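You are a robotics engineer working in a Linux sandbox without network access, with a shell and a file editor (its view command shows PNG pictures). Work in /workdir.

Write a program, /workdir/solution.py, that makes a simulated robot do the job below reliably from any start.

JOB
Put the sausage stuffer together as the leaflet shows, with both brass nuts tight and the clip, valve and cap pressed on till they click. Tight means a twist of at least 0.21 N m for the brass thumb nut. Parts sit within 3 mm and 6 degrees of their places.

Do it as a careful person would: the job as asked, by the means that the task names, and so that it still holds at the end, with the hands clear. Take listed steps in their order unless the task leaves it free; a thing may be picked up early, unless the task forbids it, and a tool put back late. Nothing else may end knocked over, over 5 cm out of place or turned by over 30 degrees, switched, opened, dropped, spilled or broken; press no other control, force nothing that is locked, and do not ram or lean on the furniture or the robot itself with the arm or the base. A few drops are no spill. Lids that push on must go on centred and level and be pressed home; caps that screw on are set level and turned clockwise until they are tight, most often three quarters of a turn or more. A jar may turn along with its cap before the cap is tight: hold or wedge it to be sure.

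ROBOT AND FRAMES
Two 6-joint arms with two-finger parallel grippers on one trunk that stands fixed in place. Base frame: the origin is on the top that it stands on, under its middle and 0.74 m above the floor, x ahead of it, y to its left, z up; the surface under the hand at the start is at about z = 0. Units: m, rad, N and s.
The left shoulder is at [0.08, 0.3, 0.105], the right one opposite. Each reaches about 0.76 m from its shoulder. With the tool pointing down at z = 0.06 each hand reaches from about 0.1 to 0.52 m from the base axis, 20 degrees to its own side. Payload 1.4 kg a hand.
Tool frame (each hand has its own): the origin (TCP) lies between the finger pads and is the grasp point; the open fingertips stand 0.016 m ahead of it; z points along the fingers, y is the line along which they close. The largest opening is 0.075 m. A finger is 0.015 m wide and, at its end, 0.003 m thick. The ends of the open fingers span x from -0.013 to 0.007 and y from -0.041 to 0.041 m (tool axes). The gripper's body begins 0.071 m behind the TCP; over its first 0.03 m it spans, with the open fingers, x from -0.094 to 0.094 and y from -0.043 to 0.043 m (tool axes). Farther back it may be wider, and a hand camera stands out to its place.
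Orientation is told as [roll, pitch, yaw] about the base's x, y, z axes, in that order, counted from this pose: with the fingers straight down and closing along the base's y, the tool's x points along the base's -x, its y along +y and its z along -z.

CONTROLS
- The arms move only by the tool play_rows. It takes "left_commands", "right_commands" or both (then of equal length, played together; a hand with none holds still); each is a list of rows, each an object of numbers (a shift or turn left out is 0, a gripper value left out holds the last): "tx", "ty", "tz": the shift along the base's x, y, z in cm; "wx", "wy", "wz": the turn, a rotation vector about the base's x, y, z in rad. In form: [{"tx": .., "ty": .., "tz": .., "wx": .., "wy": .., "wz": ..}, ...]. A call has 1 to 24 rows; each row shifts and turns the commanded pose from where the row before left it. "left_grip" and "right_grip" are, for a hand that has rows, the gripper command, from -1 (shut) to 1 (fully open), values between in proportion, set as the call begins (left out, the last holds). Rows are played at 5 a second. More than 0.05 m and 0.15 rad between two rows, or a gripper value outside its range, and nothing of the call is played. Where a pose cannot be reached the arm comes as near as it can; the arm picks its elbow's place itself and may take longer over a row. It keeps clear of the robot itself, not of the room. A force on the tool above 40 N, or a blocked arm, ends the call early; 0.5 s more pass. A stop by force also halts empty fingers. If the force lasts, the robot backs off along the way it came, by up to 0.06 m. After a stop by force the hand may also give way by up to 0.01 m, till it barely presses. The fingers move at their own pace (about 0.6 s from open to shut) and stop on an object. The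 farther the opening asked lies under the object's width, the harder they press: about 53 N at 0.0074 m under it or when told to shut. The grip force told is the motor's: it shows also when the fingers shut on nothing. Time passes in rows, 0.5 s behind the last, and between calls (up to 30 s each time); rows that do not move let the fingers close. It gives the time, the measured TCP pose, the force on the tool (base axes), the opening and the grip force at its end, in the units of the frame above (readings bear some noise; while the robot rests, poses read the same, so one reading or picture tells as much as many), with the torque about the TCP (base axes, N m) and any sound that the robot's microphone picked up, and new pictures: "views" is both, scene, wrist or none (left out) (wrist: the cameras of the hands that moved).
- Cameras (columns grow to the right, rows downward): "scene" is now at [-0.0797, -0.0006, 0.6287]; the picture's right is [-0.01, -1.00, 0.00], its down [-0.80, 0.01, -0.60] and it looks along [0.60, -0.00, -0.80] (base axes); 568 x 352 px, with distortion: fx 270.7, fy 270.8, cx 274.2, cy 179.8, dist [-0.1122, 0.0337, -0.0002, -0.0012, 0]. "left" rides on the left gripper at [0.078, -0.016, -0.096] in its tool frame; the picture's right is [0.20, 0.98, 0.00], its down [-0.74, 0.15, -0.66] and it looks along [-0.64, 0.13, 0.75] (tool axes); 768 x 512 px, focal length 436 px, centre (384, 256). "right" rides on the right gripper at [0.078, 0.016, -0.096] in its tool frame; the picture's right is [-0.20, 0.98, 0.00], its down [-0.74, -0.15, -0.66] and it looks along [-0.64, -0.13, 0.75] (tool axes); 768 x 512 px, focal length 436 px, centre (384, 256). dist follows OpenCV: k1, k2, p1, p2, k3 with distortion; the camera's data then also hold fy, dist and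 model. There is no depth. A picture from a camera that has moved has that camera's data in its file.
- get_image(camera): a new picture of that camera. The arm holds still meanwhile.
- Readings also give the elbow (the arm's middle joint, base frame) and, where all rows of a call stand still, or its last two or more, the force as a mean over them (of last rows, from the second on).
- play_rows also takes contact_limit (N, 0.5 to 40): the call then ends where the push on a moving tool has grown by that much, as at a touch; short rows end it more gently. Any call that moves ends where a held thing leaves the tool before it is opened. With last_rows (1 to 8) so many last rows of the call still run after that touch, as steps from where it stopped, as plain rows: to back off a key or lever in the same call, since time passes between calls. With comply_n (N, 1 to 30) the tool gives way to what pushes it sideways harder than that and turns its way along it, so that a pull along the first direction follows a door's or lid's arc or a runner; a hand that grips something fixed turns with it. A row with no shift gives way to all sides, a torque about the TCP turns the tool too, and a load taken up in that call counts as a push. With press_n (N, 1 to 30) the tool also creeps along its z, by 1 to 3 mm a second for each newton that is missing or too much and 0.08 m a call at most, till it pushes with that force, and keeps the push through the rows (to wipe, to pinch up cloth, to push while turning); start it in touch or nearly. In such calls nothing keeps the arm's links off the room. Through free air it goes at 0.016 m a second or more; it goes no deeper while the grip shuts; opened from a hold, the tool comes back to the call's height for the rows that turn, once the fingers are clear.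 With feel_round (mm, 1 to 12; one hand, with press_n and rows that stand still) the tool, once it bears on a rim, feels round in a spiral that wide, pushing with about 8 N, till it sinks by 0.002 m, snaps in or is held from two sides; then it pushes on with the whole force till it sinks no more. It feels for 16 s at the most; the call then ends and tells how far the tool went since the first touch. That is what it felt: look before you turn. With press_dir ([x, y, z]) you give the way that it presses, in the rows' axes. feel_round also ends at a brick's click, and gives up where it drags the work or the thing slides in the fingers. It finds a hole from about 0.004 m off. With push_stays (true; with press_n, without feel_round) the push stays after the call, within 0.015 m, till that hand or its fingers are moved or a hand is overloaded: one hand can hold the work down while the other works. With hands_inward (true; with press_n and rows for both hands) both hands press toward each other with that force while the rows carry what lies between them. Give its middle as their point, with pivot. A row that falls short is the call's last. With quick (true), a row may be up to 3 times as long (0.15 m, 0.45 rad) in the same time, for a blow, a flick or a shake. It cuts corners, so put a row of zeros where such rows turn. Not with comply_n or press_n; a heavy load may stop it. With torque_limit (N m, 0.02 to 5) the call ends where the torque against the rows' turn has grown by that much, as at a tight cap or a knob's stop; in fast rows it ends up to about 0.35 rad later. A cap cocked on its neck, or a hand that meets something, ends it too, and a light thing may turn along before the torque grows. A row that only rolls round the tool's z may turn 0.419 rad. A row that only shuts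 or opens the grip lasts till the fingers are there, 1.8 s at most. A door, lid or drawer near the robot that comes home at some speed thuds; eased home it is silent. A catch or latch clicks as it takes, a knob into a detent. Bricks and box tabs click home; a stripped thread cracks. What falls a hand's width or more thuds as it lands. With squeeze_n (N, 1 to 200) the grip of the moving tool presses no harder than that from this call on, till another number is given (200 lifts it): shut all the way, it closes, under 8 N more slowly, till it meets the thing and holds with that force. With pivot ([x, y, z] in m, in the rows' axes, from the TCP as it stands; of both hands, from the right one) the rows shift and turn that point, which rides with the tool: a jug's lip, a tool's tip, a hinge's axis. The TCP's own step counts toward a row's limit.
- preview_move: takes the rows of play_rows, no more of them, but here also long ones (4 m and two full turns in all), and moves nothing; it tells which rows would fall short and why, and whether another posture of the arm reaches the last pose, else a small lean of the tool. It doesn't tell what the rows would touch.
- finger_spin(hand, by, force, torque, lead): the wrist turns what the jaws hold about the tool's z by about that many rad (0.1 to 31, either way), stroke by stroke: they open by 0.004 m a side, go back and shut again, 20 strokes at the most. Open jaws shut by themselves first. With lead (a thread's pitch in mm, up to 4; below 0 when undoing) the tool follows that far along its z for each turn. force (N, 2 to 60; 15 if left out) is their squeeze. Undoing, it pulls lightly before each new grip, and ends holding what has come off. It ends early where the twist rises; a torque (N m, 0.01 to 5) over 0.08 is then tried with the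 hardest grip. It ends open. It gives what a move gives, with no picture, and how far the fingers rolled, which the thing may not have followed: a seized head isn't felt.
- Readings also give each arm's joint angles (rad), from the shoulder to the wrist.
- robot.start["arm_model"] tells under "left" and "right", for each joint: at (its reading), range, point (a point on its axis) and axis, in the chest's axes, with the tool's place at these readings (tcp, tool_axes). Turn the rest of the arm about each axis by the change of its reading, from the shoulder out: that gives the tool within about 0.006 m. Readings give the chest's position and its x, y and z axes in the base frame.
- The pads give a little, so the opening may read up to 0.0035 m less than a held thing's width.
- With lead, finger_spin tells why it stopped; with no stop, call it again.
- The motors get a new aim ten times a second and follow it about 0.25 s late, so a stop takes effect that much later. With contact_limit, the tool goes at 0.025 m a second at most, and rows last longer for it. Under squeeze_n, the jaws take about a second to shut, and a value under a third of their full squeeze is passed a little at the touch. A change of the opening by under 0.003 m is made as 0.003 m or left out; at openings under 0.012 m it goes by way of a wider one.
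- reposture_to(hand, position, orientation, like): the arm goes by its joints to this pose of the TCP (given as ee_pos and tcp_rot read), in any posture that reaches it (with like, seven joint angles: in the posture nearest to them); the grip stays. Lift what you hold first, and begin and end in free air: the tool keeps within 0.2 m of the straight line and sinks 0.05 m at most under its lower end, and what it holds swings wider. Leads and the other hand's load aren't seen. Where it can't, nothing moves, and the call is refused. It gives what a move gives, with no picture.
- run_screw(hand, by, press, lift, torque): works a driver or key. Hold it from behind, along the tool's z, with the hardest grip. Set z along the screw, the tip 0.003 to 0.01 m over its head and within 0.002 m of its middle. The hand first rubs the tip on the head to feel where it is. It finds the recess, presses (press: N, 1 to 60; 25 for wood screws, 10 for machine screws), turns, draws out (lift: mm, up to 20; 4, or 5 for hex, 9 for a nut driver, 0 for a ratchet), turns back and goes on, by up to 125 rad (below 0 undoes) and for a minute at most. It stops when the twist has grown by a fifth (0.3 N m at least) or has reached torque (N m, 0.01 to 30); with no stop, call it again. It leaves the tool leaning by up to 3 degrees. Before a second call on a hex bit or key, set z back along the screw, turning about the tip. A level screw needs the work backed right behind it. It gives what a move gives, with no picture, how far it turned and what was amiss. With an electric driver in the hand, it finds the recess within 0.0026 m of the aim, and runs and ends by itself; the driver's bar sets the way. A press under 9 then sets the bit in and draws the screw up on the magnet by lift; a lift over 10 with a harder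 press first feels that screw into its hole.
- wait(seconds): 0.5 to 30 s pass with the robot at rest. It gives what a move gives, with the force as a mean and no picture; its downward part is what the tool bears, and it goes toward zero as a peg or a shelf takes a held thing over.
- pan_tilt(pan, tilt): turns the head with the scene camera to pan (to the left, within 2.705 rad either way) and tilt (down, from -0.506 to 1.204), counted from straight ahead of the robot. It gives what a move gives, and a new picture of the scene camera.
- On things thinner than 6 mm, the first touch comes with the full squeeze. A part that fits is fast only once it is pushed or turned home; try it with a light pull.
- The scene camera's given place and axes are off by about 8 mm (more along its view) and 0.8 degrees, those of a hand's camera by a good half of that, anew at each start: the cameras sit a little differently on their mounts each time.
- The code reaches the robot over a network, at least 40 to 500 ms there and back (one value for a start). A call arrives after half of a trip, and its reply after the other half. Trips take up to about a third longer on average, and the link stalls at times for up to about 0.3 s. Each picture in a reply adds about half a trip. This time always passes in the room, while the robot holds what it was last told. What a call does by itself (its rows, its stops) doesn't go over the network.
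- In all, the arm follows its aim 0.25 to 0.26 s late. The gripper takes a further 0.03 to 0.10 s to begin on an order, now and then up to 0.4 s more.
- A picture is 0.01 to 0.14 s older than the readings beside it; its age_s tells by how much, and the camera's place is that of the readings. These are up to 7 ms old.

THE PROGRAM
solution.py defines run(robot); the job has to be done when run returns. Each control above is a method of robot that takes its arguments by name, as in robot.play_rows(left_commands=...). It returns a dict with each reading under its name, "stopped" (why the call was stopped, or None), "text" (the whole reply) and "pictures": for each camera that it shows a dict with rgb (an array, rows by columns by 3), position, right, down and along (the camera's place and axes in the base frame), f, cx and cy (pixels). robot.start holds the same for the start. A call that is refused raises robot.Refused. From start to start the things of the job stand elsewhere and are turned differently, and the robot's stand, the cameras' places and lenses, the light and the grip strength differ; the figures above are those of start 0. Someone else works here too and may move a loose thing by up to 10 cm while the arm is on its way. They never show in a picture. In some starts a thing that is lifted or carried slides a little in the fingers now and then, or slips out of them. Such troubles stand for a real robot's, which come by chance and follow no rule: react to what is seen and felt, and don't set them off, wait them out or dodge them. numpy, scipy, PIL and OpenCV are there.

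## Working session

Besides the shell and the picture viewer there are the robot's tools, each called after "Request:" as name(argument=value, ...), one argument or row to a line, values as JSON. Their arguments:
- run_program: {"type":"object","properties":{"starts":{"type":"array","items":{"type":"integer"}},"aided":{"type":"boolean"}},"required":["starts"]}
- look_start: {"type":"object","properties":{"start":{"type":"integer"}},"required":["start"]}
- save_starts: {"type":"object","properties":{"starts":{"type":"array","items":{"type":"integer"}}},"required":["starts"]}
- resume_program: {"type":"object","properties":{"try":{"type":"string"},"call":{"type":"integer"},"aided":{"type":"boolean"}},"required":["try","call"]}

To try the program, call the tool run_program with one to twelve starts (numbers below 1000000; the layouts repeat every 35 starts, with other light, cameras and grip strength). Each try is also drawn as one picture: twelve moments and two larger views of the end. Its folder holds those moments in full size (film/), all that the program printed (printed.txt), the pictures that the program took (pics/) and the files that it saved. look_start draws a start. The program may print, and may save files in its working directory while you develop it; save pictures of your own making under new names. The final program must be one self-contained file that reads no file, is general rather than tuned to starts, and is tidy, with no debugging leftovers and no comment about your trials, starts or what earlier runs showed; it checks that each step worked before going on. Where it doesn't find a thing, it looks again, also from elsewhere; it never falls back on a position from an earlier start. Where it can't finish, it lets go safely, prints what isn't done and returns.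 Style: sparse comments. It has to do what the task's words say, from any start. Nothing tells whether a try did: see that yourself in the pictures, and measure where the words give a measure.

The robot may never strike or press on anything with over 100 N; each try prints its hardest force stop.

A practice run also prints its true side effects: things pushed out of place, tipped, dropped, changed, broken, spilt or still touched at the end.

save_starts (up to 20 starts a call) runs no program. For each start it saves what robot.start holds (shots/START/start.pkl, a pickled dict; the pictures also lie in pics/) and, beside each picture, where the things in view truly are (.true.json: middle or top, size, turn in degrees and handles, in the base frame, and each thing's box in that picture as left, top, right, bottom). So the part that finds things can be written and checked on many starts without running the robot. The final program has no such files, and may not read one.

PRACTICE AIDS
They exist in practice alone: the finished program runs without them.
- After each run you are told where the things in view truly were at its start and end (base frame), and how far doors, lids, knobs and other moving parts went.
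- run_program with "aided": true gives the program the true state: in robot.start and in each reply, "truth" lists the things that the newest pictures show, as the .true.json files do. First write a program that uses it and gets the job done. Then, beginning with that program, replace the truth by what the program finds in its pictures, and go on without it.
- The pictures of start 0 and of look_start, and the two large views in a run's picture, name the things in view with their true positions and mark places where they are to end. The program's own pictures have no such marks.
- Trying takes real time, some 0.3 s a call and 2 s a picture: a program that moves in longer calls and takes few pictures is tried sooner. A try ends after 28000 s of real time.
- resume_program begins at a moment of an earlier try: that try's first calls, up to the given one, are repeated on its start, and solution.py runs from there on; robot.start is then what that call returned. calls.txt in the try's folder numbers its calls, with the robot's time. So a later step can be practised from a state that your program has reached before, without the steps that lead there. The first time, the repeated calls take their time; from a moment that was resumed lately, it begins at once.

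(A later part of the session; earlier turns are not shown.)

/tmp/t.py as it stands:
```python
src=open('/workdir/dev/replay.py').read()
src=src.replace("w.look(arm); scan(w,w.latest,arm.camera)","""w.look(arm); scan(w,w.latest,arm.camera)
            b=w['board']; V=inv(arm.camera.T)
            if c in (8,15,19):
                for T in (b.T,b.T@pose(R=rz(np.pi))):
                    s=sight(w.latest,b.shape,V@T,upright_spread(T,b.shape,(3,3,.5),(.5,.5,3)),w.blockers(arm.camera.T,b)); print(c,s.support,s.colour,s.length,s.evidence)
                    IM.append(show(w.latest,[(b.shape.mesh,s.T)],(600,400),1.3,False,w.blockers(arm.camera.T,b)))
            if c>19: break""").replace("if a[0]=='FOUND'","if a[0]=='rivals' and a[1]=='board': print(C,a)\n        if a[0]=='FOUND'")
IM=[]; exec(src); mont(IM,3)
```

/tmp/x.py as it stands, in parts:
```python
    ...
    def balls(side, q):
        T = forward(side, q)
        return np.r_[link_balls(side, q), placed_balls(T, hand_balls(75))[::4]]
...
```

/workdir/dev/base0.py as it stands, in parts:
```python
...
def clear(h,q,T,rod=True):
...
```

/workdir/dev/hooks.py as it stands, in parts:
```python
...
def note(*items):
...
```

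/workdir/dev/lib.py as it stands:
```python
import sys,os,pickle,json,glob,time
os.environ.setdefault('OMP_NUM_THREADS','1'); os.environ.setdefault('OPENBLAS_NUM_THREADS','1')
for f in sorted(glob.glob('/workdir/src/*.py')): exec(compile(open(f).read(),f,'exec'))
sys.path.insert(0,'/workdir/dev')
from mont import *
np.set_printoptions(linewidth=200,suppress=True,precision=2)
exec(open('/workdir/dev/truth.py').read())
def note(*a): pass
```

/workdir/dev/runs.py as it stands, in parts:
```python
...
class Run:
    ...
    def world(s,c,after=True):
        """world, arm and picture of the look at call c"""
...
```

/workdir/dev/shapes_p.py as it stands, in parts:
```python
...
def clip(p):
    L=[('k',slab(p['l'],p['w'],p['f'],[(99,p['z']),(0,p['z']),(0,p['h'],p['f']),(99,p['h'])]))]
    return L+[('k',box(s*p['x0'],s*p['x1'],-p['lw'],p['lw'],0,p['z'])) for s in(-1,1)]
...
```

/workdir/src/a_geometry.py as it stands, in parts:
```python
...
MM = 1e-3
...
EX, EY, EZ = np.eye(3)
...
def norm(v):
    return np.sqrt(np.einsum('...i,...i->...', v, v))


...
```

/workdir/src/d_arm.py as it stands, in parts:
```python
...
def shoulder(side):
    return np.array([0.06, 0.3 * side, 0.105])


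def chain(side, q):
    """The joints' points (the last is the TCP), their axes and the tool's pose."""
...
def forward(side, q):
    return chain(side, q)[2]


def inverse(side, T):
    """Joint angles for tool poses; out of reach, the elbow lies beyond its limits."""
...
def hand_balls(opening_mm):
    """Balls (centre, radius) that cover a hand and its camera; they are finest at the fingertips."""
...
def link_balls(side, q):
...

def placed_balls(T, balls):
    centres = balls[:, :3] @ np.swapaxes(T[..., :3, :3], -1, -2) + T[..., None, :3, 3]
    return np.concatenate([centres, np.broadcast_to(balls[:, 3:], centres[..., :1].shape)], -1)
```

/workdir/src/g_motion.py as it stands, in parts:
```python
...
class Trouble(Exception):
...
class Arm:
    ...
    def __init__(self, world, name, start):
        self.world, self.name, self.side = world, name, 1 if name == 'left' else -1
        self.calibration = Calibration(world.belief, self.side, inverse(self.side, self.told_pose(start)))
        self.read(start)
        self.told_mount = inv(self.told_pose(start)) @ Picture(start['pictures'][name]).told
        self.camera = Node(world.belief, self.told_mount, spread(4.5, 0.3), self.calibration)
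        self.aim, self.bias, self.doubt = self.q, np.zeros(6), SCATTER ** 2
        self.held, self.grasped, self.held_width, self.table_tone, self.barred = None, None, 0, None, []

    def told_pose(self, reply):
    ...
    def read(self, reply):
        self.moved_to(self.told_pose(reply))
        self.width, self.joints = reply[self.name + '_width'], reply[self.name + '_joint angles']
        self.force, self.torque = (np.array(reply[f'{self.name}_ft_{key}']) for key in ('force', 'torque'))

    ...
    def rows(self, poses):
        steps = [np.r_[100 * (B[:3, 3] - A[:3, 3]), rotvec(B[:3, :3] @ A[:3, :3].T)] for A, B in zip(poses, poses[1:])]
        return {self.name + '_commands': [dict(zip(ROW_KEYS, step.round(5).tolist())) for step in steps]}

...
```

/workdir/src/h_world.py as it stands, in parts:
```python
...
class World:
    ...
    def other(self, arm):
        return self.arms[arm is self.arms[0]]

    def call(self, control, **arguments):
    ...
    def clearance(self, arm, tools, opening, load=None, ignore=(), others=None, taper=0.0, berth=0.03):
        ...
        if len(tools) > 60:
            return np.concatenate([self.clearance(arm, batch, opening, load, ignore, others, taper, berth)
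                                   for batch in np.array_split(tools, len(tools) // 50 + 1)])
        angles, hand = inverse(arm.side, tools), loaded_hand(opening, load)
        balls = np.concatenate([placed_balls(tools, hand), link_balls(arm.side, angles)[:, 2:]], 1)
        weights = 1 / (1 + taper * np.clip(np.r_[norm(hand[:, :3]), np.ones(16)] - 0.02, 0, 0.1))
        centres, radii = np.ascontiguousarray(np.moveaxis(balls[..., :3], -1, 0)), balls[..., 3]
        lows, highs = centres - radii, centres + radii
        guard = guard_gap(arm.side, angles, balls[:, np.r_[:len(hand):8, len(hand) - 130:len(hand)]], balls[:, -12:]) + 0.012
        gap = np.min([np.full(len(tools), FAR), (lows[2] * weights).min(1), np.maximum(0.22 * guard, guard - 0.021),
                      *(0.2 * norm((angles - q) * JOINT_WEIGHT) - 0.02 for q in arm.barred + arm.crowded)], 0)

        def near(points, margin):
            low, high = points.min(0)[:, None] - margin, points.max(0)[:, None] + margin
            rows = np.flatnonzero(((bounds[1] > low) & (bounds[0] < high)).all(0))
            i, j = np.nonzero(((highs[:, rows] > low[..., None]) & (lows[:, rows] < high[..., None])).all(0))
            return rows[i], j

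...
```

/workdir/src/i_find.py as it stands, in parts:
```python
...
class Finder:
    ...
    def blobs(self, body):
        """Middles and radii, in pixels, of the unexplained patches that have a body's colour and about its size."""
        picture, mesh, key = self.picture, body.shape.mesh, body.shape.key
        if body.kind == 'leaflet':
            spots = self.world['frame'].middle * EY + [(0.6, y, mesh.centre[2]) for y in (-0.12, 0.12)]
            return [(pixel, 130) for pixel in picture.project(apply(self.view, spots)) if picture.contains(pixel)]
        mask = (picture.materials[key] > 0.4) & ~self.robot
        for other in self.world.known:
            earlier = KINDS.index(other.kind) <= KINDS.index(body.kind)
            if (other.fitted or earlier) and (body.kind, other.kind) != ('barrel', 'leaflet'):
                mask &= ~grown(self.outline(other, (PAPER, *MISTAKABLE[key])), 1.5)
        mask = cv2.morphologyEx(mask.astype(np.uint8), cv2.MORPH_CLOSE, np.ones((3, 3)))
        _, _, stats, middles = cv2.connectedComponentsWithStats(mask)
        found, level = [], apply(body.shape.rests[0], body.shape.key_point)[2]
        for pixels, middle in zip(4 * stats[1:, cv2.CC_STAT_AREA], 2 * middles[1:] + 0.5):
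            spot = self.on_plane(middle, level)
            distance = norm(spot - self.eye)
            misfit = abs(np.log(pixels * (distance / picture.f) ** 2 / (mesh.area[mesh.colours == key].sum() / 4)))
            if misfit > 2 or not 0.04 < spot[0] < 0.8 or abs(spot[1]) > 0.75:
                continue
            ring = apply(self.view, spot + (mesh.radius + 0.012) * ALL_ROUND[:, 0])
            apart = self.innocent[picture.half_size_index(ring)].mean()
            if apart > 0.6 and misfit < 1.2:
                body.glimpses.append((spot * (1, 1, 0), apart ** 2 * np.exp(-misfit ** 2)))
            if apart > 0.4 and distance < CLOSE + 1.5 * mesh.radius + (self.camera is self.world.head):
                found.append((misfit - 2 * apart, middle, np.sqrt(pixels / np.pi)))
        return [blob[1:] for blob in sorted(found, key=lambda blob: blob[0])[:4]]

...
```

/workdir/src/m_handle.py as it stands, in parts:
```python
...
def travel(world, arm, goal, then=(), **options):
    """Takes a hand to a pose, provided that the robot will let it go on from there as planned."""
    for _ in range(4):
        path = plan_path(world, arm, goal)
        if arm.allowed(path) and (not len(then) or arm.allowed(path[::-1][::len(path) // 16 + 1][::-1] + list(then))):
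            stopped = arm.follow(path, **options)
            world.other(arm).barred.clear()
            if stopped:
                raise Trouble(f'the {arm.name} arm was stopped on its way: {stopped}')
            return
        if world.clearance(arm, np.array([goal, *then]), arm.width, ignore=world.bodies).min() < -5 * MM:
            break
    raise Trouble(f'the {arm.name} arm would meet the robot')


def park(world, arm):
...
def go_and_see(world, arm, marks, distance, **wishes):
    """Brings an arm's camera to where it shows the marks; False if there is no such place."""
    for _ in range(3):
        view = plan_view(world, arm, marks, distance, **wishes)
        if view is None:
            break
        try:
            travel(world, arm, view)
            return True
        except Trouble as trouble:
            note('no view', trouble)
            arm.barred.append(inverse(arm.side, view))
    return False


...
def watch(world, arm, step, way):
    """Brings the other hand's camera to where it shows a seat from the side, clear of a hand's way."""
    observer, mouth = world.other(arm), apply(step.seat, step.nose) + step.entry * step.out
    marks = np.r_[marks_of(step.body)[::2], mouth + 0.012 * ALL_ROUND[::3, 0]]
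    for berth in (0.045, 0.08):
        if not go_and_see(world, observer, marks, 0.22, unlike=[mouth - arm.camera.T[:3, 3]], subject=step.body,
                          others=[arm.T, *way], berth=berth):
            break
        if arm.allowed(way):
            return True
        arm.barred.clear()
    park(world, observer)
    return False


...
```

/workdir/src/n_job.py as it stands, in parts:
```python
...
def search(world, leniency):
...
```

```bash
cd /workdir && cat src/b_shapes.py src/e_filter.py
```

```text
# ---------------------------------------------------------------- parts

RED, STEEL, MEAT, WHITE, BLUE, BRASS, BLACK, WOOD, PAPER, TABLE, HOLE = range(11)
FRONT = rx(np.pi / 2)
UPRIGHT, ON_SIDE, UPSIDE_DOWN = np.eye(3), rx(np.pi / 2), rx(np.pi)
ALL_ROUND = rz(np.arange(24) * 15 * DEG)
HALF_TURN = rz(np.array([0, np.pi]))
VENT = np.array([24.4, 0, 18])

# Where to pinch a part (mm): the middle, the closing axis, the width, and half the faces' length and height
Site = collections.namedtuple('Site', 'centre axis width half_length half_height cost', defaults=[0])


class Shape:
    """A part's looks and bulk, the turns that leave it alike, how it can lie and where it can be pinched."""

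    def __init__(self, lofts, alike=(UPRIGHT,), rests=(UPRIGHT,), sites=(), lean=180, glare=0.1, key=None):
        self.mesh, self.glare = Mesh(lofts), glare * MM
        self.alike, self.round, self.sites, self.lean = pose(R=np.array(alike)), len(alike) > 4, sites, lean
        self.rests = [pose(-(self.mesh.vertices @ R[2]).min() * EZ, R) for R in rests]
        self.cell = np.clip(self.mesh.radius / 30, 2.5 * MM, 6 * MM)
        skin = self.mesh.surface(self.cell / 2.5)[0]
        self.tree, self.corner = cKDTree(skin), skin.min(0) - 0.08
        empty = np.ones(np.ceil((skin.max(0) + 0.08 - self.corner) / self.cell).astype(int), bool)
        empty[tuple(((skin - self.corner) / self.cell).astype(int).T)] = False
        self.field = (ndimage.distance_transform_edt(empty) * self.cell).astype(np.float32)
        self.cloud = self.mesh.surface(np.clip(self.mesh.radius / 10, 3 * MM, 8 * MM))[0]
        self.corners = np.array(list(itertools.product(*zip(skin.min(0), skin.max(0)))))
        self.patches = self.mesh.surface(self.mesh.radius / 12)
        self.key, point = key or (lofts[0][0], self.patches[0][self.patches[2] == lofts[0][0]].mean(0) / MM)
        self.key_point = np.multiply(point, MM)

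    def angle_between(self, A, B):
        """How far two poses are turned from each other, short of the turns that leave the part alike."""
        traces = np.einsum('nij,ij->n', self.alike[:, :3, :3], A[:3, :3].T @ B[:3, :3])
        return np.arccos(np.clip(A[:3, 2] @ B[:3, 2] if self.round else (traces.max() - 1) / 2, -1, 1))

    def distance(self, points):
        cells = np.clip(((points - self.corner) / self.cell).astype(int), 0, np.array(self.field.shape) - 1)
        d = self.field[cells[..., 0], cells[..., 1], cells[..., 2]]
        near = d < 2.1 * self.cell
        d[near] = self.tree.query(points[near])[0]
        return d


def frame_shape():
    ring = [[(r * np.cos(a), r * np.sin(a), z) for r, z in ((39.7, 14), (39.7, 25.8), (46, 25.8), (46, 14))]
            for a in np.linspace(-54.6, 234.6, 56) * DEG]
    rim = [[(x * (37.1 + out), y * (26.3 + out) - 115, z) for x, y in ((1, -1), (1, 1), (-1, 1), (-1, -1))]
           for out, z in ((3.3, 14), (3.3, 17.2), (0, 17.2), (0, 14))]
    post = [(12, 14), (12, 17.8), (9, 20.1), (9, 144), (3.7, 144), (3.7, 170), (2.5, 171.3), (0, 171.3)]
    lofts = [(RED, slab(179.7, 209.6, 4.1, [(120, 1.4), (0, 1.4, 4.2), (0, 14, 4.2), (120, 14)], at=(0, -45, 0))),
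             (RED, np.array(ring)), (RED, np.array(rim))]
    for s in (-1, 1):
        lofts += [(RED, box(s * 23.5, s * 29.8, -51.7, -34.3, 14, 27.4)), (STEEL, lathe(post, at=(s * 70, 0, 0)))]
    return Shape(lofts, glare=0.3)


def barrel_shape():
    lofts = [(MEAT, lathe([(37.3, 95), (37.3, 71), (0, 71)], n=72)),
             (STEEL, lathe([(0, 0), (39.5, 0), (39.5, 95), (37.3, 95)], n=72)),
             (STEEL, box(-22, 22, -45.4, -33, 3.5, 41)), (STEEL, box(-22, 22, -53.4, -45.4, 3.5, 6.5))]
    for s in (-1, 1):
        lofts += [(STEEL, box(s * 18, s * 22.1, -53.4, -45.4, 6.5, 41)),
                  (STEEL, box(s * 13.5, s * 18, -53.4, -50.6, 6.5, 39))]
    return Shape(lofts, sites=[Site(R @ (38.4, 0, 85), R @ EX, 2.2, 1, 10) for R in ALL_ROUND],
                 lean=40, glare=0.4, key=(MEAT, (0, 0, 95)))


def horn_shape():
    flange = prism([(16.9 * x, 16.9 * y, 4.5) for x, y in ((1, -1), (1, 1), (-1, 1), (-1, -1))], 0, 4, R=FRONT)
    tube = lathe([(12.6, 4), (8.05, 32.5), (6.6, 86), (5.4, 86), (5.4, 60)], R=FRONT)
    return Shape([(WHITE, flange), (WHITE, tube)], ry(np.arange(4) * np.pi / 2), (rx(7.2 * DEG), rx(-np.pi / 2)),
                 [Site((0, -24, 0), EX, 21, 8, 0, 0.4), Site((0, -44, 0), EX, 16, 10, 0)])


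def clip_shape():
    lofts = [(BLACK, slab(52, 14.6, 1.9, [(99, 8.9), (0, 8.9), (0, 17.7, 1.9), (99, 17.7)]))]
    lofts += [(BLACK, box(s * 22.7, s * 26, -7.15, 7.15, 0, 8.9)) for s in (-1, 1)]
    return Shape(lofts, HALF_TURN, (UPRIGHT, ON_SIDE, UPSIDE_DOWN), [Site((0, 0, 9), EX, 52, 6, 8)])


def piston_shape():
    return Shape([(WHITE, lathe([(0, 0), (36, 0, 1.5), (36, 6)], n=64)), (BLUE, lathe([(36, 6), (36, 11)], n=64)),
                  (WHITE, lathe([(36, 11), (36, 18, 1), (11, 18)], n=64)),
                  (WHITE, lathe([(11, 18), (11, 36), (4.9, 36), (4.9, 18)])),
                  (HOLE, lathe([(3.05, 0), (3.05, -18)], at=VENT, n=20))],
                 sites=[Site((0, 0, 28), R @ EX, 22, 0, 8) for R in ALL_ROUND[:12]], lean=50)


def yoke_shape():
    lofts = [(RED, box(-86, 86, -15.9, 15.9, 0.3, 9.7)), (RED, box(-19.8, 33.8, -21.9, 21.9, 10, 45)),
             (STEEL, lathe([(9, 22), (9, 43.9), (0, 43.9)], at=(16, 0, 28.2), R=FRONT)),
             (STEEL, box(11.4, 20.6, -67.9, -43.9, 23.6, 32.8))]
    lofts += [(HOLE, lathe([(r, z), (r, 0)], at=(x, 0, 0), n=24))
              for x, r, z in ((-70, 4.9, 9.7), (70, 4.9, 9.7), (0, 6.5, 45))]
    return Shape(lofts, lean=60, sites=[Site((7, -3, 33), EX, 53.6, 10, 12), Site((-5, 0, 35), EY, 43.8, 10, 10, 0.4)])


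def crank_shape():
    socket = [[(5.2 * x, y, 5.2 * z) for x, z in ((1, -1), (1, 1), (-1, 1), (-1, -1))] for y in (0, -22)]
    grip = [(0, 19.8), (5.4, 19.8), (10.3, 27.2), (10.3, 60.6), (5.85, 65), (0, 65)]
    return Shape([(STEEL, lathe([(0, 0), (11, 0), (11, 22), (0, 22)], R=FRONT)), (HOLE, np.array(socket)),
                  (STEEL, box(8, 77.7, -19.8, -15.7, -6.4, 6.4)), (BLACK, lathe(grip, at=(70, 0, 0), R=FRONT))],
                 rests=(UPRIGHT, ry(np.pi)), glare=0.4, key=(BLACK, (70, -43, 0)),
                 sites=[Site((33, -17.7, 0), EY, 4.2, 12, 6.4), Site((70, -43, 0), EX, 20.6, 14, 0, 2)])


def rod_shape():
    profile = [(0, 0), (4.5, 0), (4.5, 21), (5.8, 24), (5.8, 115), (6, 116), (6, 129, 1), (0, 129)]
    return Shape([(STEEL, lathe(profile, n=20))], ALL_ROUND, (ON_SIDE,), [Site((0, 0, 120), EX, 12, 0, 8)], glare=0.4)


def board_shape():
    return Shape([(WOOD, slab(269.6, 67.3, 2, [(150, 0), (0, 0), (0, 10, 1.5), (150, 10)])),
                  (WOOD, lathe([(15.9, 10), (15.9, 34), (5, 34), (5, 10)], at=(-105, 0, 0))),
                  (WOOD, lathe([(8, 10), (8, 17), (3, 17), (3, 10)], at=(-52.5, 0, 0)))], key=(WOOD, (0, 0, 10)))


@functools.lru_cache()
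def shapes():
    lying = (UPRIGHT, ON_SIDE, UPSIDE_DOWN)
    pan = [(99, 0), (0, 0, 1.5), (0, 10), (0.25, 13.7), (1.9, 13.7), (2, 2, 1.5), (99, 2)]
    valve = [(0, -4.8), (2.2, -4.8), (2.75, -3.8), (2.75, 0), (7, 0), (7, 15.6, 1.9), (0, 15.6)]
    nut = [(3.9, 0), (11, 0), (11, 5.1), (13.6, 5.1), (13.6, 15.6), (11.8, 18), (3.9, 18), (3.9, 0)]
    cap = [(6, 0), (11, 0), (11, 21.1, 6.9), (0, 21.1)]
    sheet = slab(420, 297, 1, [(250, -2), (0, -2), (0, 0), (250, 0)], at=rx(63 * DEG) @ (0, 148.5, 0), R=rx(63 * DEG))
    return dict(
        frame=frame_shape(), barrel=barrel_shape(), horn=horn_shape(), clip=clip_shape(), piston=piston_shape(),
        yoke=yoke_shape(), crank=crank_shape(), rod=rod_shape(), board=board_shape(),
        leaflet=Shape([(PAPER, sheet)], glare=3),
        pan=Shape([(STEEL, slab(72, 50, 4.7, pan))], HALF_TURN, lean=60, glare=0.8,
                  sites=[Site((0, 0, 8), EY, 50, 12, 6), Site((34.8, 0, 8), EX, 2.4, 8, 6, 1),
                         Site((0, 23.8, 8), EY, 2.4, 12, 6, 1), Site((-34.8, 0, 8), EX, 2.4, 8, 6, 1),
                         Site((0, -23.8, 8), EY, 2.4, 12, 6, 1)]),
        valve=Shape([(BLUE, lathe(valve, n=24))], ALL_ROUND, lying[1:], [Site((0, 0, 7.5), EX, 14, 0, 7)]),
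        nut=Shape([(BRASS, lathe(nut))], ALL_ROUND, lying, [Site((0, 0, 10.4), EX, 27.4, 0, 5.3)], glare=0.25),
        cap=Shape([(BLACK, lathe(cap))], ALL_ROUND, lying, [Site((0, 0, 8.5), EX, 22, 0, 8.5)]))


# ---------------------------------------------------------------- what is believed about the world

STATES = 190


class Guess:
    """A pose, with the derivative of its twist by the errors that the filter tracks."""

    def __init__(self, T, J=None):
        self.T, self.J = T, np.zeros((6, STATES)) if J is None else J

    def __matmul__(self, other):
        other = other if isinstance(other, Guess) else Guess(other)
        return Guess(self.T @ other.T, adjoint(inv(other.T)) @ self.J + other.J)

    def inverse(self):
        return Guess(inv(self.T), -adjoint(self.T) @ self.J)


class Filter:
    """One Kalman filter over the arms' calibration and all poses."""

    def __init__(self):
        self.P, self.members, self.used = np.zeros((STATES, STATES)), [], 0

    def enrol(self, member, covariance):
        member.slot = slice(self.used, self.used + len(covariance))
        self.P[member.slot, member.slot] = covariance
        self.members.append(member)
        self.used = member.slot.stop

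    def covariance(self, guess):
        return guess.J @ self.P @ guess.J.T

    def remap(self, slot, rows, noise):
        F = np.eye(STATES)
        F[slot] = rows
        self.P = F @ self.P @ F.T
        self.P[slot, slot] += noise

    def absorb(self, guess, information, pull):
        """Takes in a measurement of a guess's twist, given in information form."""
        cross = self.P @ guess.J.T
        gain = cross @ inv(np.eye(6) + information @ guess.J @ cross)
        self.P -= gain @ information @ cross.T
        self.P = (self.P + self.P.T) / 2
        step = gain @ pull
        for member in self.members:
            member.correct(step[member.slot])

    def tie(self, guess, T, covariance):
        information = inv(covariance)
        self.absorb(guess, information, information @ twist_between(guess.T, T))


class Node:
    """An uncertain pose relative to a parent, or to the base frame."""

    def __init__(self, belief, T, covariance, parent=None):
        self.belief, self.local, self.parent = belief, T, parent
        belief.enrol(self, covariance)

    def correct(self, step):
        self.local = self.local @ nudge(step)

    def guess(self):
        own = Guess(self.local)
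        own.J[:, self.slot] = np.eye(6)
        return self.parent.guess() @ own if self.parent else own

    @property
    def T(self):
        return self.parent.T @ self.local if self.parent else self.local

    def loosen(self, covariance):
        self.belief.P[self.slot, self.slot] += covariance

    def put(self, guess, covariance, parent=None):
        relative = parent.guess().inverse() @ guess if parent else guess
        self.belief.remap(self.slot, relative.J, covariance)
        self.local, self.parent = relative.T, parent

    def rides_on(self, other):
        return self is other or (isinstance(self.parent, Node) and self.parent.rides_on(other)) or self.parent is other


class Calibration:
    """How an arm's true tool pose differs from its readings."""

    OFFSET, PLAY, SAG, BACKLASH, BUILD = slice(0, 6), slice(6, 12), slice(12, 18), slice(18, 24), slice(24, 36)
    PLAY_SIGMA = np.array([0.06, 0.07, 0.09, 0.12, 0.12, 0.15]) * DEG

    def __init__(self, belief, side, q):
        self.belief, self.side, self.q, self.slack, self.cached = belief, side, q, np.zeros(6), None
        self.values = np.r_[np.zeros(12), 0, 0.05, 0.3, 0.15, 0, 0, 0.08, 0.05, 0.03, 0.02, 0.07, 0.08, np.zeros(12)]
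        self.values *= DEG
        belief.enrol(self, np.diag(np.r_[
            np.array([0.6, 0.6, 1.5, 2.2, 2.2, 2.2]) * DEG, self.PLAY_SIGMA,
            np.array([0, 0.05, 0.3, 0.25, 0.3, 0, 0.04, 0.04, 0.04, 0.04, 0.04, 0.04]) * DEG,
            np.array([3, 3, 2, 1.5, 1.5, 1.5, 1.5, 1.5]) * MM, np.array([0.3, 0.3, 0.4, 0.4]) * DEG] ** 2))

    def correct(self, step):
        self.values += step
        self.cached = None

    def slack_at(self, q):
        return np.clip(self.slack + (q - self.q) / (0.1 * DEG), -1, 1)

    def moved_to(self, q):
        self.shake(np.exp(-abs(q - self.q) / 0.3 - norm(q - self.q) / 1.5))
        self.slack, self.q = self.slack_at(q), q

    def shake(self, kept):
        """Forgets part of the joints' play, which changes as they move or take a load."""
        slot = slice(self.slot.start + self.PLAY.start, self.slot.start + self.PLAY.stop)
        kept = np.broadcast_to(kept, 6)
        self.belief.remap(slot, np.eye(STATES)[slot] * kept[:, None], np.diag(self.PLAY_SIGMA ** 2 * (1 - kept ** 2)))
        self.values[self.PLAY] *= kept
        self.cached = None

    def bend(self):
        """Allows for the joints giving way while the tool bears on something."""
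        slot = slice(self.slot.start + self.PLAY.start, self.slot.start + self.PLAY.stop)
        self.belief.P[slot, slot] += np.diag((2 * self.PLAY_SIGMA) ** 2)

    def evaluate(self, q):
        x, slack = self.values, self.slack_at(q)
        load = gravity_torques(*chain(self.side, q)[:2])
        points, axes, T = chain(self.side, q + x[self.OFFSET] + x[self.PLAY] + x[self.SAG] * load
                                - x[self.BACKLASH] * slack)
        shifts = [EX, EY, EZ, *unit(np.diff(points[1:4], axis=0)), *T[:3, :3].T]
        hinges = [*zip(points, axes), (points[0], EX), (points[0], EY), (points[5], T[:3, 0]), (points[5], T[:3, 1])]
        twists = adjoint(inv(T)) @ np.array([np.r_[np.cross(p, a), a] for p, a in hinges]
                                            + [np.r_[d, 0, 0, 0] for d in shifts]).T
        joints, build = twists[:, :6], np.c_[twists[:, 10:], twists[:, 6:10]]
        guess = Guess(T @ nudge(build @ x[self.BUILD]))
        guess.J[:, self.slot] = np.c_[joints, joints, joints * load, -joints * slack, build]
        return guess

    def guess(self):
        self.cached = self.cached or self.evaluate(self.q)
        return self.cached

    @property
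    def T(self):
        return self.guess().T

    def reading_for(self, T):
        wanted, q = inverse(self.side, T), self.q
        for _ in range(4):
            q = q + wanted - inverse(self.side, self.evaluate(q).T)
        return q

    def room(self, q):
        """How far true joint angles are from the nearest limit."""
        q = q - self.values[self.OFFSET]
        return np.minimum(q - LOW - STRETCH, HIGH - q).min(-1)
```

```bash
cd /workdir && cat dev/guardfit.py; cat dev/runs.py; cat dev/t.py; cat dev/l.sh; cat build.py
```

```text
exec(open('/workdir/dev/barred.py').read().split('rows=[]')[0])
import collections
D=pickle.load(open('/workdir/runs/030_start12/guard.pkl','rb')); bad=[]; good=[]; why=collections.Counter()
for side,qs,qo,width,text in D:
    m=re.search(r'\(row (\d+): ([^;]*)',text); why[m[2] if m else 'ok']+=1
    k=int(m[1]) if m else 25
    if m and 'meet' in m[2]: bad.append((side,qs[k],qo))
    good+=[(side,qs[j],qo) for j in (k-1,k-3) if j>4]
print(why)
def F(L): return np.array([list(features(s,q,qo,75).values()) for s,q,qo in L])/MM
fb,fg=F(bad),F(good); names=list(features(*bad[0]))
pickle.dump((bad,good,fb,fg),open('/tmp/guard.pkl','wb'))
print(names); print('good percentiles'); print(np.percentile(fg,[0,1,3,10],axis=0).round())
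exec(open('/workdir/dev/lib.py').read())
_h=open('/workdir/dev/hooks.py').read(); DEV={}
exec(_h[_h.index('def restore'):_h.index('_measure = World')])
def rundir(n):
    if '.' in n: return '/workdir/runs/%03d_start%s'%(int(n.split('.')[0]),n.split('.')[1])
    return glob.glob('/workdir/runs/%s*'%n)[0]
class Run:
    class Refused(Exception): pass
    def __init__(s,n):
        s.d=rundir(n); s.log=pickle.load(open(s.d+'/log.pkl','rb')); s.k=0
        files=sorted(glob.glob(s.d+'/pics/*.png'),key=lambda f:int(os.path.basename(f).split('_')[0])); s.files={}
        by={}
        for f in files: by.setdefault(os.path.basename(f)[:-4].split('_')[1],[]).append((f,json.load(open(f[:-4]+'.json'))))
        for c,name,kw,r in s.log:
            for cam,p in r['pictures'].items():
                while by.get(cam):
                    f,j=by[cam].pop(0)
                    if abs(np.array(j['position'])-p['position']).max()<1e-6 and abs(np.array(j['along'])-p['along']).max()<1e-6: s.files[c,cam]=f; break
        s.byc={c:(name,kw,r) for c,name,kw,r in s.log}
        s.start=s.reply(0)
        if not s.start['pictures']: s.start['pictures']=pickle.load(open('/workdir/shots/0/start.pkl','rb'))['pictures']
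        if os.path.exists(s.d+'/looks.pkl'): s.looks={l[0]:l for l in pickle.load(open(s.d+'/looks.pkl','rb'))}
    def reply(s,c):
        r=dict(s.byc[c][2]); r['pictures']={cam:dict(p,rgb=cv2.imread(s.files[c,cam])[...,::-1]) for cam,p in r['pictures'].items()}; return r
    def __getattr__(s,name):
        if name not in ('play_rows','get_image','pan_tilt','wait'): raise AttributeError(name)
        def call(**kw):
            s.k+=1; assert s.log[s.k][1]==name,(s.k,name); return s.reply(s.log[s.k][0])
        return call
    def world(s,c,after=True):
        """world, arm and picture of the look at call c"""
        _,name,focus,st0,st1,widths=s.looks[c]; w=World(s)
        restore(w,pickle.loads(pickle.dumps(dict(st1 if after else st0,P=st0['P'].astype(float)))))
        for a,x in zip(w.arms,widths): a.width=x
        arm=w.arms[name=='right']; pic=Picture(s.reply(c)['pictures'][name],arm.table_tone)
        if not arm.held: pic.blank(pic.silhouette(hand_mesh(arm.gap_mm),inv(arm.camera.local)))
        w.focus=[w.bodies[i] for i in focus]
        return w,arm,pic
    def overlay(s,c,kinds=None,size=(700,470),full=False,plain=False,gain=1.3):
        w,arm,pic=s.world(c); V=inv(arm.camera.T)
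        bs=[b for b in w.bodies if b.known and (b.kind in kinds if kinds else full or b in w.focus)]
        items=[(b.shape.mesh,V@b.T) for b in bs]; bl=w.blockers(arm.camera.T)
        box=(0,0,*pic.size) if full else None
        if not full:
            px=Edges(pic,*items[0],[]).pixels if not kinds else np.concatenate([Edges(pic,m,T,[]).pixels for b,(m,T) in zip(bs,items) if b.kind==kinds[0]])
            if not kinds: px=Edges(pic,w.focus[0].shape.mesh,V@w.focus[0].T,[]).pixels
            box=(*(px.min(0)-25),*(px.max(0)+25)) if len(px) else None
        return show(pic,[] if plain else items,size,gain,False,bl,box)
def state(n,name='end',width=None):
    R=Run(n); w=World(R); restore(w,pickle.load(open(glob.glob(R.d+'/state_*%s.pkl'%name)[0],'rb')))
    c=int(os.path.basename(glob.glob(R.d+'/state_*%s.pkl'%name)[0]).split('_')[1])
    for k in range(c,-1,-1):
        if k in R.byc and 'left_width' in R.byc[k][2]: break
    for a in w.arms: a.width=R.byc[k][2][a.name+'_width']
    return R,w
"""t.py RUN : troubles and true end errors of each start of a run"""
exec(open('/workdir/dev/runs.py').read())
SEAT=dict(pan=((0,-115,14),),barrel=((0,0,14),),horn=((0,-46,37.3),),clip=((0,-48.5,46.2),),piston=((0,0,87),),valve=((24.4,0,105),),yoke=((0,0,143.8),),rod=((0,0,99.3),),cap=((0,0,218.3),),crank=((16,-43.9,172),),nut=((-70,0,153.6),(70,0,153.6)))
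for d in sorted(glob.glob('/workdir/runs/%03d_start*'%int(sys.argv[1])),key=lambda d:int(d.split('start')[1])):
    out=[]; step=''; last=None
    for l in open(d+'/log.txt'):
        if '=====' in l: step=l.split('=====')[1].strip()
        m=re.search(r'(#\d+) \d+s +(?:TROUBLE (.{0,42})|(LOST \w+)|reply: .*passed its limit (at \d+ N))',l)
        if m:
            t=next(g for g in m.groups()[1:] if g).replace('the ','')
            if t!=last: out.append('%s%s %s'%(step+':' if step else '',m[1],t)); step=''
            last=t
    tr={}
    for c,name,kw,r in pickle.load(open(d+'/log.pkl','rb')):
        for t in r.get('truth') or []:
            if t['name'] in TN: tr[t['name'],'nut' in t['name'] and tuple(np.round(np.array(t['centre'])/0.05))]=t
    err=[]
    if tr:
        F=truth_poses(tr['stuffer frame',False])[1][0]
        for t in tr.values():
            k=TN[t['name']]
            if k in SEAT:
                sh=shapes()[k]; T=inv(F)@truth_poses(t)[1][0]
                dist=min(norm(apply(T,sh.mesh.centre)-apply(pose(np.array(s)*MM),sh.mesh.centre)) for s in SEAT[k])/MM
                ang=sh.angle_between(T,np.eye(4))/DEG if not t['tilt'] else t['tilt']
                if dist<15 and (dist>2.2 or ang>3): err.append('%s %.1fmm %.0f°%s'%(k,dist,ang,'t'*bool(t['tilt'])))
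    print(d.split('start')[1],'|','; '.join(out),'||',', '.join(err))
#!/bin/bash
# l.sh RUN [from-pattern] [all]
if [[ $1 == *.* ]]; then f=$(printf /workdir/runs/%03d_start%s/log.txt ${1%.*} ${1#*.}); else f=$(ls -d /workdir/runs/$1*|head -1)/log.txt; fi
if [ -n "$3" ]; then cat $f; else grep -v "saw \|found \|^ *\^\|^ *~\|^    [a-zA-Z_]" $f; fi | sed -n "/${2:-.}/,\$p" | sed 's/File "solution.py", //' | cut -c1-170
#!/usr/bin/env python3
"""build.py final | build.py [truth=1] [stop=NAME] [skip=a,b] [state=FILE] [extra=FILE]"""
import sys,glob,re,base64,zlib
src=''.join(open(f).read() for f in sorted(glob.glob('/workdir/src/*.py')))
if sys.argv[1:]==['final']:
    src=re.sub(r'^ *note\(.*\)\n','',src,flags=re.M)
    assert 'note(' not in src
else:
    cfg=dict(a.split('=',1) for a in sys.argv[1:])
    if 'skip' in cfg: cfg['skip']=cfg['skip'].split(',')
    if 'state' in cfg:
        f,=glob.glob(cfg['state']); print('resume at call',int(re.search(r'state_(\d+)',f).group(1)),f)
        cfg['state']=base64.b64encode(zlib.compress(open(f,'rb').read())).decode()
    t=open('/workdir/dev/truth.py').read(); t=t[:t.index('def show')]
    src+='\n\nCONFIG=%r\n'%cfg+t+open('/workdir/dev/hooks.py').read()
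    if 'extra' in cfg: src+=open(cfg['extra']).read()
compile(src,'solution.py','exec'); open('/workdir/solution.py','w').write(src)
```

```bash
cd /workdir && python3 - <<'E'
import sys; sys.path.insert(0,'dev'); from sub import *
sub('src/d_arm.py','''def placed_balls(T, balls):''','''def guard_gap(side, q, hand, links):
    """How far the balls of a hand and its arm are from the bases, the upper arm and the mast, which the robot guards."""
    def from_rod(balls, a, b, radius):
        offsets, along = balls[..., :3] - a, b - a
        share = np.clip((offsets * along).sum(-1, keepdims=True) / norm(along)[..., None] ** 2, 0, 1)
        return (norm(offsets - share * along) - balls[..., 3]).min(-1) - radius

    both, points = np.concatenate([hand, links], -2), chain(side, q)[0][..., None, :]
    return np.min([from_rod(hand, shoulder(side) - 0.2 * EZ, shoulder(side) - 0.06 * EZ, 0.08),
                   from_rod(both, shoulder(-side) - 0.2 * EZ, shoulder(-side) - 0.06 * EZ, 0.08),
                   from_rod(hand, points[..., 1, :, :], points[..., 2, :, :], 0.051),
                   from_rod(both, -0.013 * EX, -0.013 * EX + EZ, 0.037)], 0)


def placed_balls(T, balls):''')
E
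cat > /tmp/g.py <<'E'
exec(open('/workdir/dev/runs.py').read())
np.set_printoptions(linewidth=200,suppress=True,precision=1)
D=pickle.load(open('/workdir/runs/030_start12/guard.pkl','rb')); bad=[]; good=[]
for side,qs,qo,width,text in D:
    m=re.search(r'\(row (\d+): ([^;]*)',text)
    k=int(m[1]) if m else 25
    if m and 'meet' in m[2] and 'other' not in m[2]: bad.append((side,qs[k]))
    good+=[(side,qs[j]) for j in (k-1,k-3) if j>4]
hand=hand_balls(75)
def g(L):
    out=[]
    for s,q in L:
        b=placed_balls(forward(s,q[None]),hand); out.append(guard_gap(s,q[None],b[:,::3],link_balls(s,q[None])[:,6:])[0])
    return np.array(out)/MM
gb,gg=g(bad),g(good); print(len(gb),len(gg)); print(np.percentile(gb,[1,10,50,90,97,99,100])); print(np.percentile(gg,[0,1,3,10,30,50]))
for t in (0,4,8,12,16): print(t,(gb>t).mean().round(3),(gg<t).mean().round(3))
E
python3 /tmp/g.py
```

```text
223 1760
[-67.9 -42.3 -11.    7.3  14.2  19.3  29.4]
[-70.6 -44.6 -22.5  -2.5  24.4  54.6]
0 0.152 0.114
4 0.126 0.142
8 0.099 0.177
12 0.049 0.202
16 0.022 0.23
```

```bash
cd /workdir && cat > /tmp/g.py <<'E'
exec(open('/workdir/dev/runs.py').read())
from scipy.optimize import minimize
np.set_printoptions(linewidth=200,suppress=True,precision=1)
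D=pickle.load(open('/workdir/runs/030_start12/guard.pkl','rb')); bad=[]; good=[]
for side,qs,qo,width,text in D:
    m=re.search(r'\(row (\d+): ([^;]*)',text)
    k=int(m[1]) if m else 25
    if m and 'meet' in m[2] and 'other' not in m[2] and k>9: bad.append((side,qs[k]))
    good+=[(side,qs[j]) for j in (k-1,) if j>9]
hand=hand_balls(75)[::3]
def pre(L):
    s=np.array([x[0] for x in L]); H=np.array([placed_balls(forward(a,q),hand) for a,q in L]); K=np.array([link_balls(a,q)[6:] for a,q in L]); P=np.array([chain(a,q)[0] for a,q in L])
    for A in (H,K,P): A[...,1]*=s[:,None]
    return H,K,P
def from_rod(balls, a, b, radius):
    offsets, along = balls[..., :3] - a, b - a
    share = np.clip((offsets * along).sum(-1, keepdims=True) / norm(along)[..., None] ** 2, 0, 1)
    return (norm(offsets - share * along) - balls[..., 3]).min(-1) - radius
def parts(x,X):
    H,K,P=X; B=np.concatenate([H,K],1); x=x*MM
    f=lambda s,z:np.array([0.06+x[6],0.3*s,z])
    return np.array([from_rod(H,f(1,-0.2),f(1,x[0]),x[1]),from_rod(B,f(-1,-0.2),f(-1,x[0]),x[1]),from_rod(H,P[:,1,None],P[:,2,None],x[2]),from_rod(B,x[3]*EX,x[3]*EX+EZ,x[4])])/MM
Xb,Xg=pre(bad),pre(good)
loss=lambda x:np.log1p(np.exp(np.clip(parts(x,Xb).min(0)/3,-30,6))).sum()+np.log1p(np.exp(np.clip(-parts(x,Xg).min(0)/3,-30,6))).sum()
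for x0 in ([10,80,51,-13,37,0,0],[-20,90,45,-13,37,0,0]):
    r=minimize(loss,x0,method='Powell',options=dict(maxfev=400)); print(r.x,r.fun)
    gb,gg=parts(r.x,Xb),parts(r.x,Xg); print(len(bad),len(good),np.bincount(gb.argmin(0)))
    gb,gg=gb.min(0),gg.min(0);print(np.percentile(gb,[1,10,50,90,97,99,100])); print(np.percentile(gg,[0,1,3,10,30,50]))
E
python3 /tmp/g.py
```

```text
[-327.7   80.    45.6  -24.5   37.3    0.     0. ] 458.23762120884373
161 771 [  0   0 134  27]
[-59.8 -20.1  -1.9  17.6  26.3  44.8  51.6]
[-64.5 -34.1 -13.    2.2  29.2  60.7]
[-43.9  90.1  45.6 -24.5  37.3   0.   -0.7] 454.9883317908186
161 771 [  2   0 132  27]
[-59.8 -20.   -1.9  17.7  26.4  44.2  51.6]
[-64.5 -34.1 -13.    2.3  29.   60.5]
```

```bash
cd /workdir && cat >> /tmp/g.py <<'E'
E
cat > /tmp/g2.py <<'E'
exec(open('/tmp/g.py').read().split('def parts')[0].replace('hand_balls(75)[::3]','hand_balls(75)'))
Xb,Xg=pre(bad),pre(good)
r=hand[:,3]; groups=dict(tips=r==0,fing=r==2*MM,body=(r==7*MM)&(hand[:,2]>-0.105),wrist=(r==7*MM)&(hand[:,2]<=-0.105),cam=r==20*MM)
def feats(X,z=-0.03):
    H,K,P=X; f=lambda s,z:np.array([0.06,0.3*s,z]); out={}
    for n,B in [(n,H[:,g]) for n,g in groups.items()]+[('links',K)]:
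        if n!='links':
            out[n,'own']=from_rod(B,f(1,-0.2),f(1,z),0); out[n,'upper']=from_rod(B,P[:,1,None],P[:,2,None],0)
        out[n,'obase']=from_rod(B,f(-1,-0.2),f(-1,z),0); out[n,'mast']=from_rod(B,-0.013*EX,-0.013*EX+EZ,0)
    return out
for z in (-0.03,0.03):
    fb,fg=feats(Xb,z),feats(Xg,z); names=list(fb); fb,fg=np.array(list(fb.values()))/MM,np.array(list(fg.values()))/MM
    R=np.percentile(fg,0.5,axis=1); m=fb-R[:,None]
    print(z,'unexplained',(m.min(0)>0).mean(),(m.min(0)>8).mean(),np.percentile(m.min(0),[50,90,97,100]))
    for i,n in enumerate(names):
        if (m[i]<0).sum()>1: print(n,R[i].round(),(m[i]<0).sum(),((m[i]<0)&((m<0).sum(0)==1)).sum())
E
python3 /tmp/g2.py
```

```text
-0.03 unexplained 0.5403726708074534 0.38509316770186336 [ 2.1 23.7 29.4 42.8]
('tips', 'own') 104.0 3 1
('tips', 'upper') 50.0 12 3
('tips', 'mast') 49.0 5 2
('fing', 'own') 112.0 3 0
('fing', 'upper') 46.0 31 1
('fing', 'mast') 31.0 6 2
('body', 'own') 115.0 5 2
('body', 'upper') 41.0 33 9
('body', 'mast') 4.0 4 0
('wrist', 'own') 160.0 3 0
('wrist', 'upper') 63.0 6 1
('wrist', 'mast') 11.0 3 0
('cam', 'own') 110.0 2 0
('cam', 'upper') 18.0 4 3
('cam', 'mast') 29.0 5 4
('links', 'mast') -15.0 5 3
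0.03 unexplained 0.546583850931677 0.39751552795031053 [ 2.1 25.5 30.4 42.8]
('tips', 'own') 72.0 4 0
('tips', 'upper') 50.0 12 2
('tips', 'mast') 49.0 5 2
('fing', 'own') 74.0 2 0
('fing', 'upper') 46.0 31 1
('fing', 'mast') 31.0 6 2
('body', 'own') 80.0 8 2
('body', 'upper') 41.0 33 9
('body', 'mast') 4.0 4 0
('wrist', 'own') 116.0 3 0
('wrist', 'upper') 63.0 6 0
('wrist', 'mast') 11.0 3 0
('cam', 'own') 68.0 2 0
('cam', 'upper') 18.0 4 3
('cam', 'mast') 29.0 5 4
('links', 'mast') -15.0 5 3
```

```bash
cd /workdir && cat >> /tmp/g2.py <<'E'
import collections
print(collections.Counter(re.search(r'\(row (\d+): ([^;]*)',t)[2][:80] if '(row' in t else 'ok' for *_,t in D))
i=np.argsort(-m.min(0))[:25]
for k in i: print(bad[k][0],np.round(bad[k][1],2).tolist(),(forward(*bad[k])[:3,3]/MM).round(),names[m[:,k].argmin()],m[:,k].min().round())
E
python3 /tmp/g2.py | tail -27
```

```text
('links', 'mast') -15.0 5 3
Counter({'ok': 612, "the arm would meet the robot's body": 223, 'the arm would meet the other arm': 65})
-1 [1.8, -0.23, 2.24, 1.0, 2.47, -0.86] [161. -73. 157.] ('wrist', 'mast') 43.0
1 [-1.7, 0.11, 2.17, 1.4, 1.65, 1.57] [ 71. 451.  44.] ('tips', 'own') 39.0
-1 [-1.85, 0.22, 2.31, 1.02, 0.44, -1.02] [ 142. -504.   42.] ('cam', 'own') 36.0
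1 [1.39, -0.42, 2.63, 0.39, 2.48, 0.1] [222. 128.  71.] ('cam', 'own') 34.0
1 [1.52, 0.18, 2.04, 0.57, 1.61, -1.24] [127. -64.  35.] ('fing', 'mast') 31.0
-1 [0.97, -1.02, 2.57, 0.79, 1.08, -0.68] [ 117. -119.  120.] ('cam', 'upper') 30.0
-1 [1.3, -0.71, 2.39, 1.09, 1.99, -0.25] [ 172. -188.  117.] ('cam', 'upper') 30.0
1 [-0.63, -0.13, 2.37, 1.01, 0.86, -0.33] [238. 309.  58.] ('cam', 'upper') 29.0
-1 [-0.77, -0.62, 2.51, 0.72, 1.69, -0.22] [ 184. -462.   73.] ('cam', 'upper') 29.0
-1 [-0.01, -0.92, 2.53, 0.77, 1.97, -0.27] [ 240. -378.  128.] ('cam', 'upper') 29.0
-1 [-0.76, -0.64, 2.49, 0.74, 1.77, 0.1] [ 185. -460.   81.] ('cam', 'upper') 29.0
1 [0.21, -0.54, 2.39, 0.93, 1.84, 0.07] [241. 305.  84.] ('cam', 'upper') 28.0
-1 [-1.41, -0.2, 2.38, 1.01, 0.87, -0.43] [ 175. -437.   62.] ('cam', 'upper') 27.0
1 [-1.72, -0.33, 2.38, 1.26, 1.22, -1.71] [ 55. 446.  54.] ('body', 'upper') 26.0
1 [0.46, -0.65, 2.39, 1.04, 1.65, -0.33] [213. 256.  95.] ('cam', 'upper') 26.0
1 [-1.3, -0.09, 2.33, 1.33, 1.8, 1.98] [ 99. 434.  33.] ('tips', 'own') 26.0
-1 [0.34, -0.45, 2.39, 1.06, 1.4, -0.47] [ 199. -242.   66.] ('cam', 'upper') 25.0
-1 [1.35, -0.37, 2.45, 1.14, 1.38, -1.67] [ 106. -155.   38.] ('body', 'upper') 25.0
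-1 [-1.28, 0.1, 2.31, 1.17, 0.98, -0.35] [ 173. -396.   44.] ('cam', 'upper') 25.0
1 [1.07, 0.22, 2.16, 1.4, 1.64, 1.16] [ 98. 170.  43.] ('tips', 'own') 25.0
1 [-0.18, -0.14, 2.52, 1.02, 2.43, -0.25] [146. 450.  73.] ('body', 'own') 25.0
1 [0.5, -0.71, 2.46, 0.84, 1.97, 0.12] [249. 264. 102.] ('cam', 'upper') 25.0
-1 [-0.0, -1.02, 2.44, 0.93, 1.14, -0.54] [ 228. -251.  146.] ('cam', 'upper') 24.0
1 [0.31, -0.89, 2.38, 1.06, 1.3, -0.44] [199. 227. 132.] ('cam', 'upper') 23.0
-1 [0.45, -0.33, 2.33, 1.12, 1.67, -0.16] [ 200. -259.   68.] ('cam', 'upper') 22.0
```

```bash
cd /workdir && python3 - <<'E'
import sys; sys.path.insert(0,'dev'); from sub import *
sub('src/h_world.py','''        guard = guard_gap(arm.side, angles, balls[:, np.r_[:len(hand):8, len(hand) - 130:len(hand)]], balls[:, -12:]) + 0.012
''','''        coarse = np.flatnonzero((hand[:, 3] > 5 * MM) | (np.arange(len(hand)) % 8 == 0))
        guard = guard_gap(arm.side, angles, balls[:, coarse], balls[:, -12:]) + 0.012
''')
sub('src/g_motion.py','''        self.held, self.grasped, self.held_width, self.table_tone, self.barred = None, None, 0, None, []
''','''        self.held, self.grasped, self.held_width, self.table_tone = None, None, 0, None
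        self.barred, self.crowded = [], []
''','''        short = re.search(r'\\(row (\\d+)', self.world.call('preview_move', **self.rows(forward(self.side, aims)))['text'])
        if short:
            note('barred', self.name, short.string[:200])
            self.barred.append(inverse(self.side, poses[int(short[1]) - 1]))
''','''        verdict = self.world.call('preview_move', **self.rows(forward(self.side, aims)))['text']
        short = re.search(r'\\(row (\\d+)', verdict)
        if short:
            note('barred', self.name, verdict[:200])
            postures = self.crowded if 'other arm' in verdict else self.barred
            postures.append(inverse(self.side, poses[int(short[1]) - 1]))
''')
sub('src/m_handle.py','''            world.other(arm).barred.clear()
''','''            world.other(arm).crowded.clear()
''','''            break
    raise Trouble(f'the {arm.name} arm would meet the robot')
''','''            break
    world.mishaps.append(then[0] if len(then) else goal)
    raise Trouble(f'the {arm.name} arm would meet the robot')
''','''            arm.barred.append(inverse(arm.side, view))
''','''            arm.crowded.append(inverse(arm.side, view))
''','''        arm.barred.clear()
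''','''        arm.crowded.clear()
''')
E
python3 dev/t.py 29
```

```text
0 | horn:#195 horn did not come up: stopped in row 6; #195 LOST horn; clip:#344 clip does not show in hand; #344 a pose is out of reach || pan 2.3mm 0°
1 | cap:#937 fingers did not get round cap || barrel 2.7mm 2°, horn 1.4mm 7°, piston 2.6mm 8°, yoke 2.5mm 1°, rod 2.7mm 0°, crank 1.7mm 5°t, valve 4.0mm 0°, cap 2.7mm 0°
2 | drip pan:#151 LOST clip; #160 LOST horn || horn 2.2mm 1°t, yoke 2.3mm 0°, crank 1.8mm 5°t, valve 2.4mm 0°
3 | horn:#226 left arm would meet robot; clip:#283 right arm would meet robot || barrel 2.5mm 1°
4 | horn:#280 a pose is out of reach || barrel 3.8mm 2°t
5 |  || horn 2.8mm 1°t, piston 2.0mm 6°, yoke 2.3mm 0°, crank 2.2mm 5°t, valve 3.2mm 0°
6 | barrel:#188 barrel is not where it was; #188 LOST barrel; valve:#421 fingers did not get round valve; yoke:#525 yoke does not show in hand; #542 left arm was stopped on its way: stopp; #542 LOST yoke; first nut:#633 rod does not show in hand; #643 rod is not where it was; #643 LOST rod; #655 LOST board; crank:#1245 something is in way of crank; #1253 at 42 N; #1257 something is in way of crank || barrel 2.3mm 1°, horn 2.3mm 1°t, piston 1.5mm 9°, crank 1.9mm 5°t, valve 4.5mm 0°
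7 | valve:#358 there is no way to take valve || horn 0.2mm 7°
8 | barrel:#167 barrel has slipped out; #167 LOST barrel; horn:#225 something is in way of horn; #231 horn does not show in hand; valve:#453 something is in way of valve; #462 at 47 N; #466 something is in way of valve; cap:#1068 fingers did not get round cap || barrel 2.2mm 2°, crank 2.1mm 5°t, valve 2.5mm 0°, horn 2.8mm 1°t
9 | barrel:#219 barrel does not go in; #239 LOST barrel; rod:#1191 a pose is out of reach || horn 1.0mm 7°, piston 2.2mm 0°, valve 2.3mm 0°
10 | drip pan:#63 LOST pan; #63 pan is not where it was; #63 LOST pan || barrel 2.3mm 2°, horn 2.2mm 1°t, piston 1.7mm 6°, valve 2.8mm 0°, crank 1.9mm 5°t, nut 13.8mm 1°t
11 | horn:#200 left arm would meet robot; clip:#261 LOST clip; #261 clip is not where it was; #261 LOST clip; rod:#794 fingers did not get round rod || horn 2.2mm 1°t, yoke 2.3mm 0°, crank 1.8mm 5°t
```

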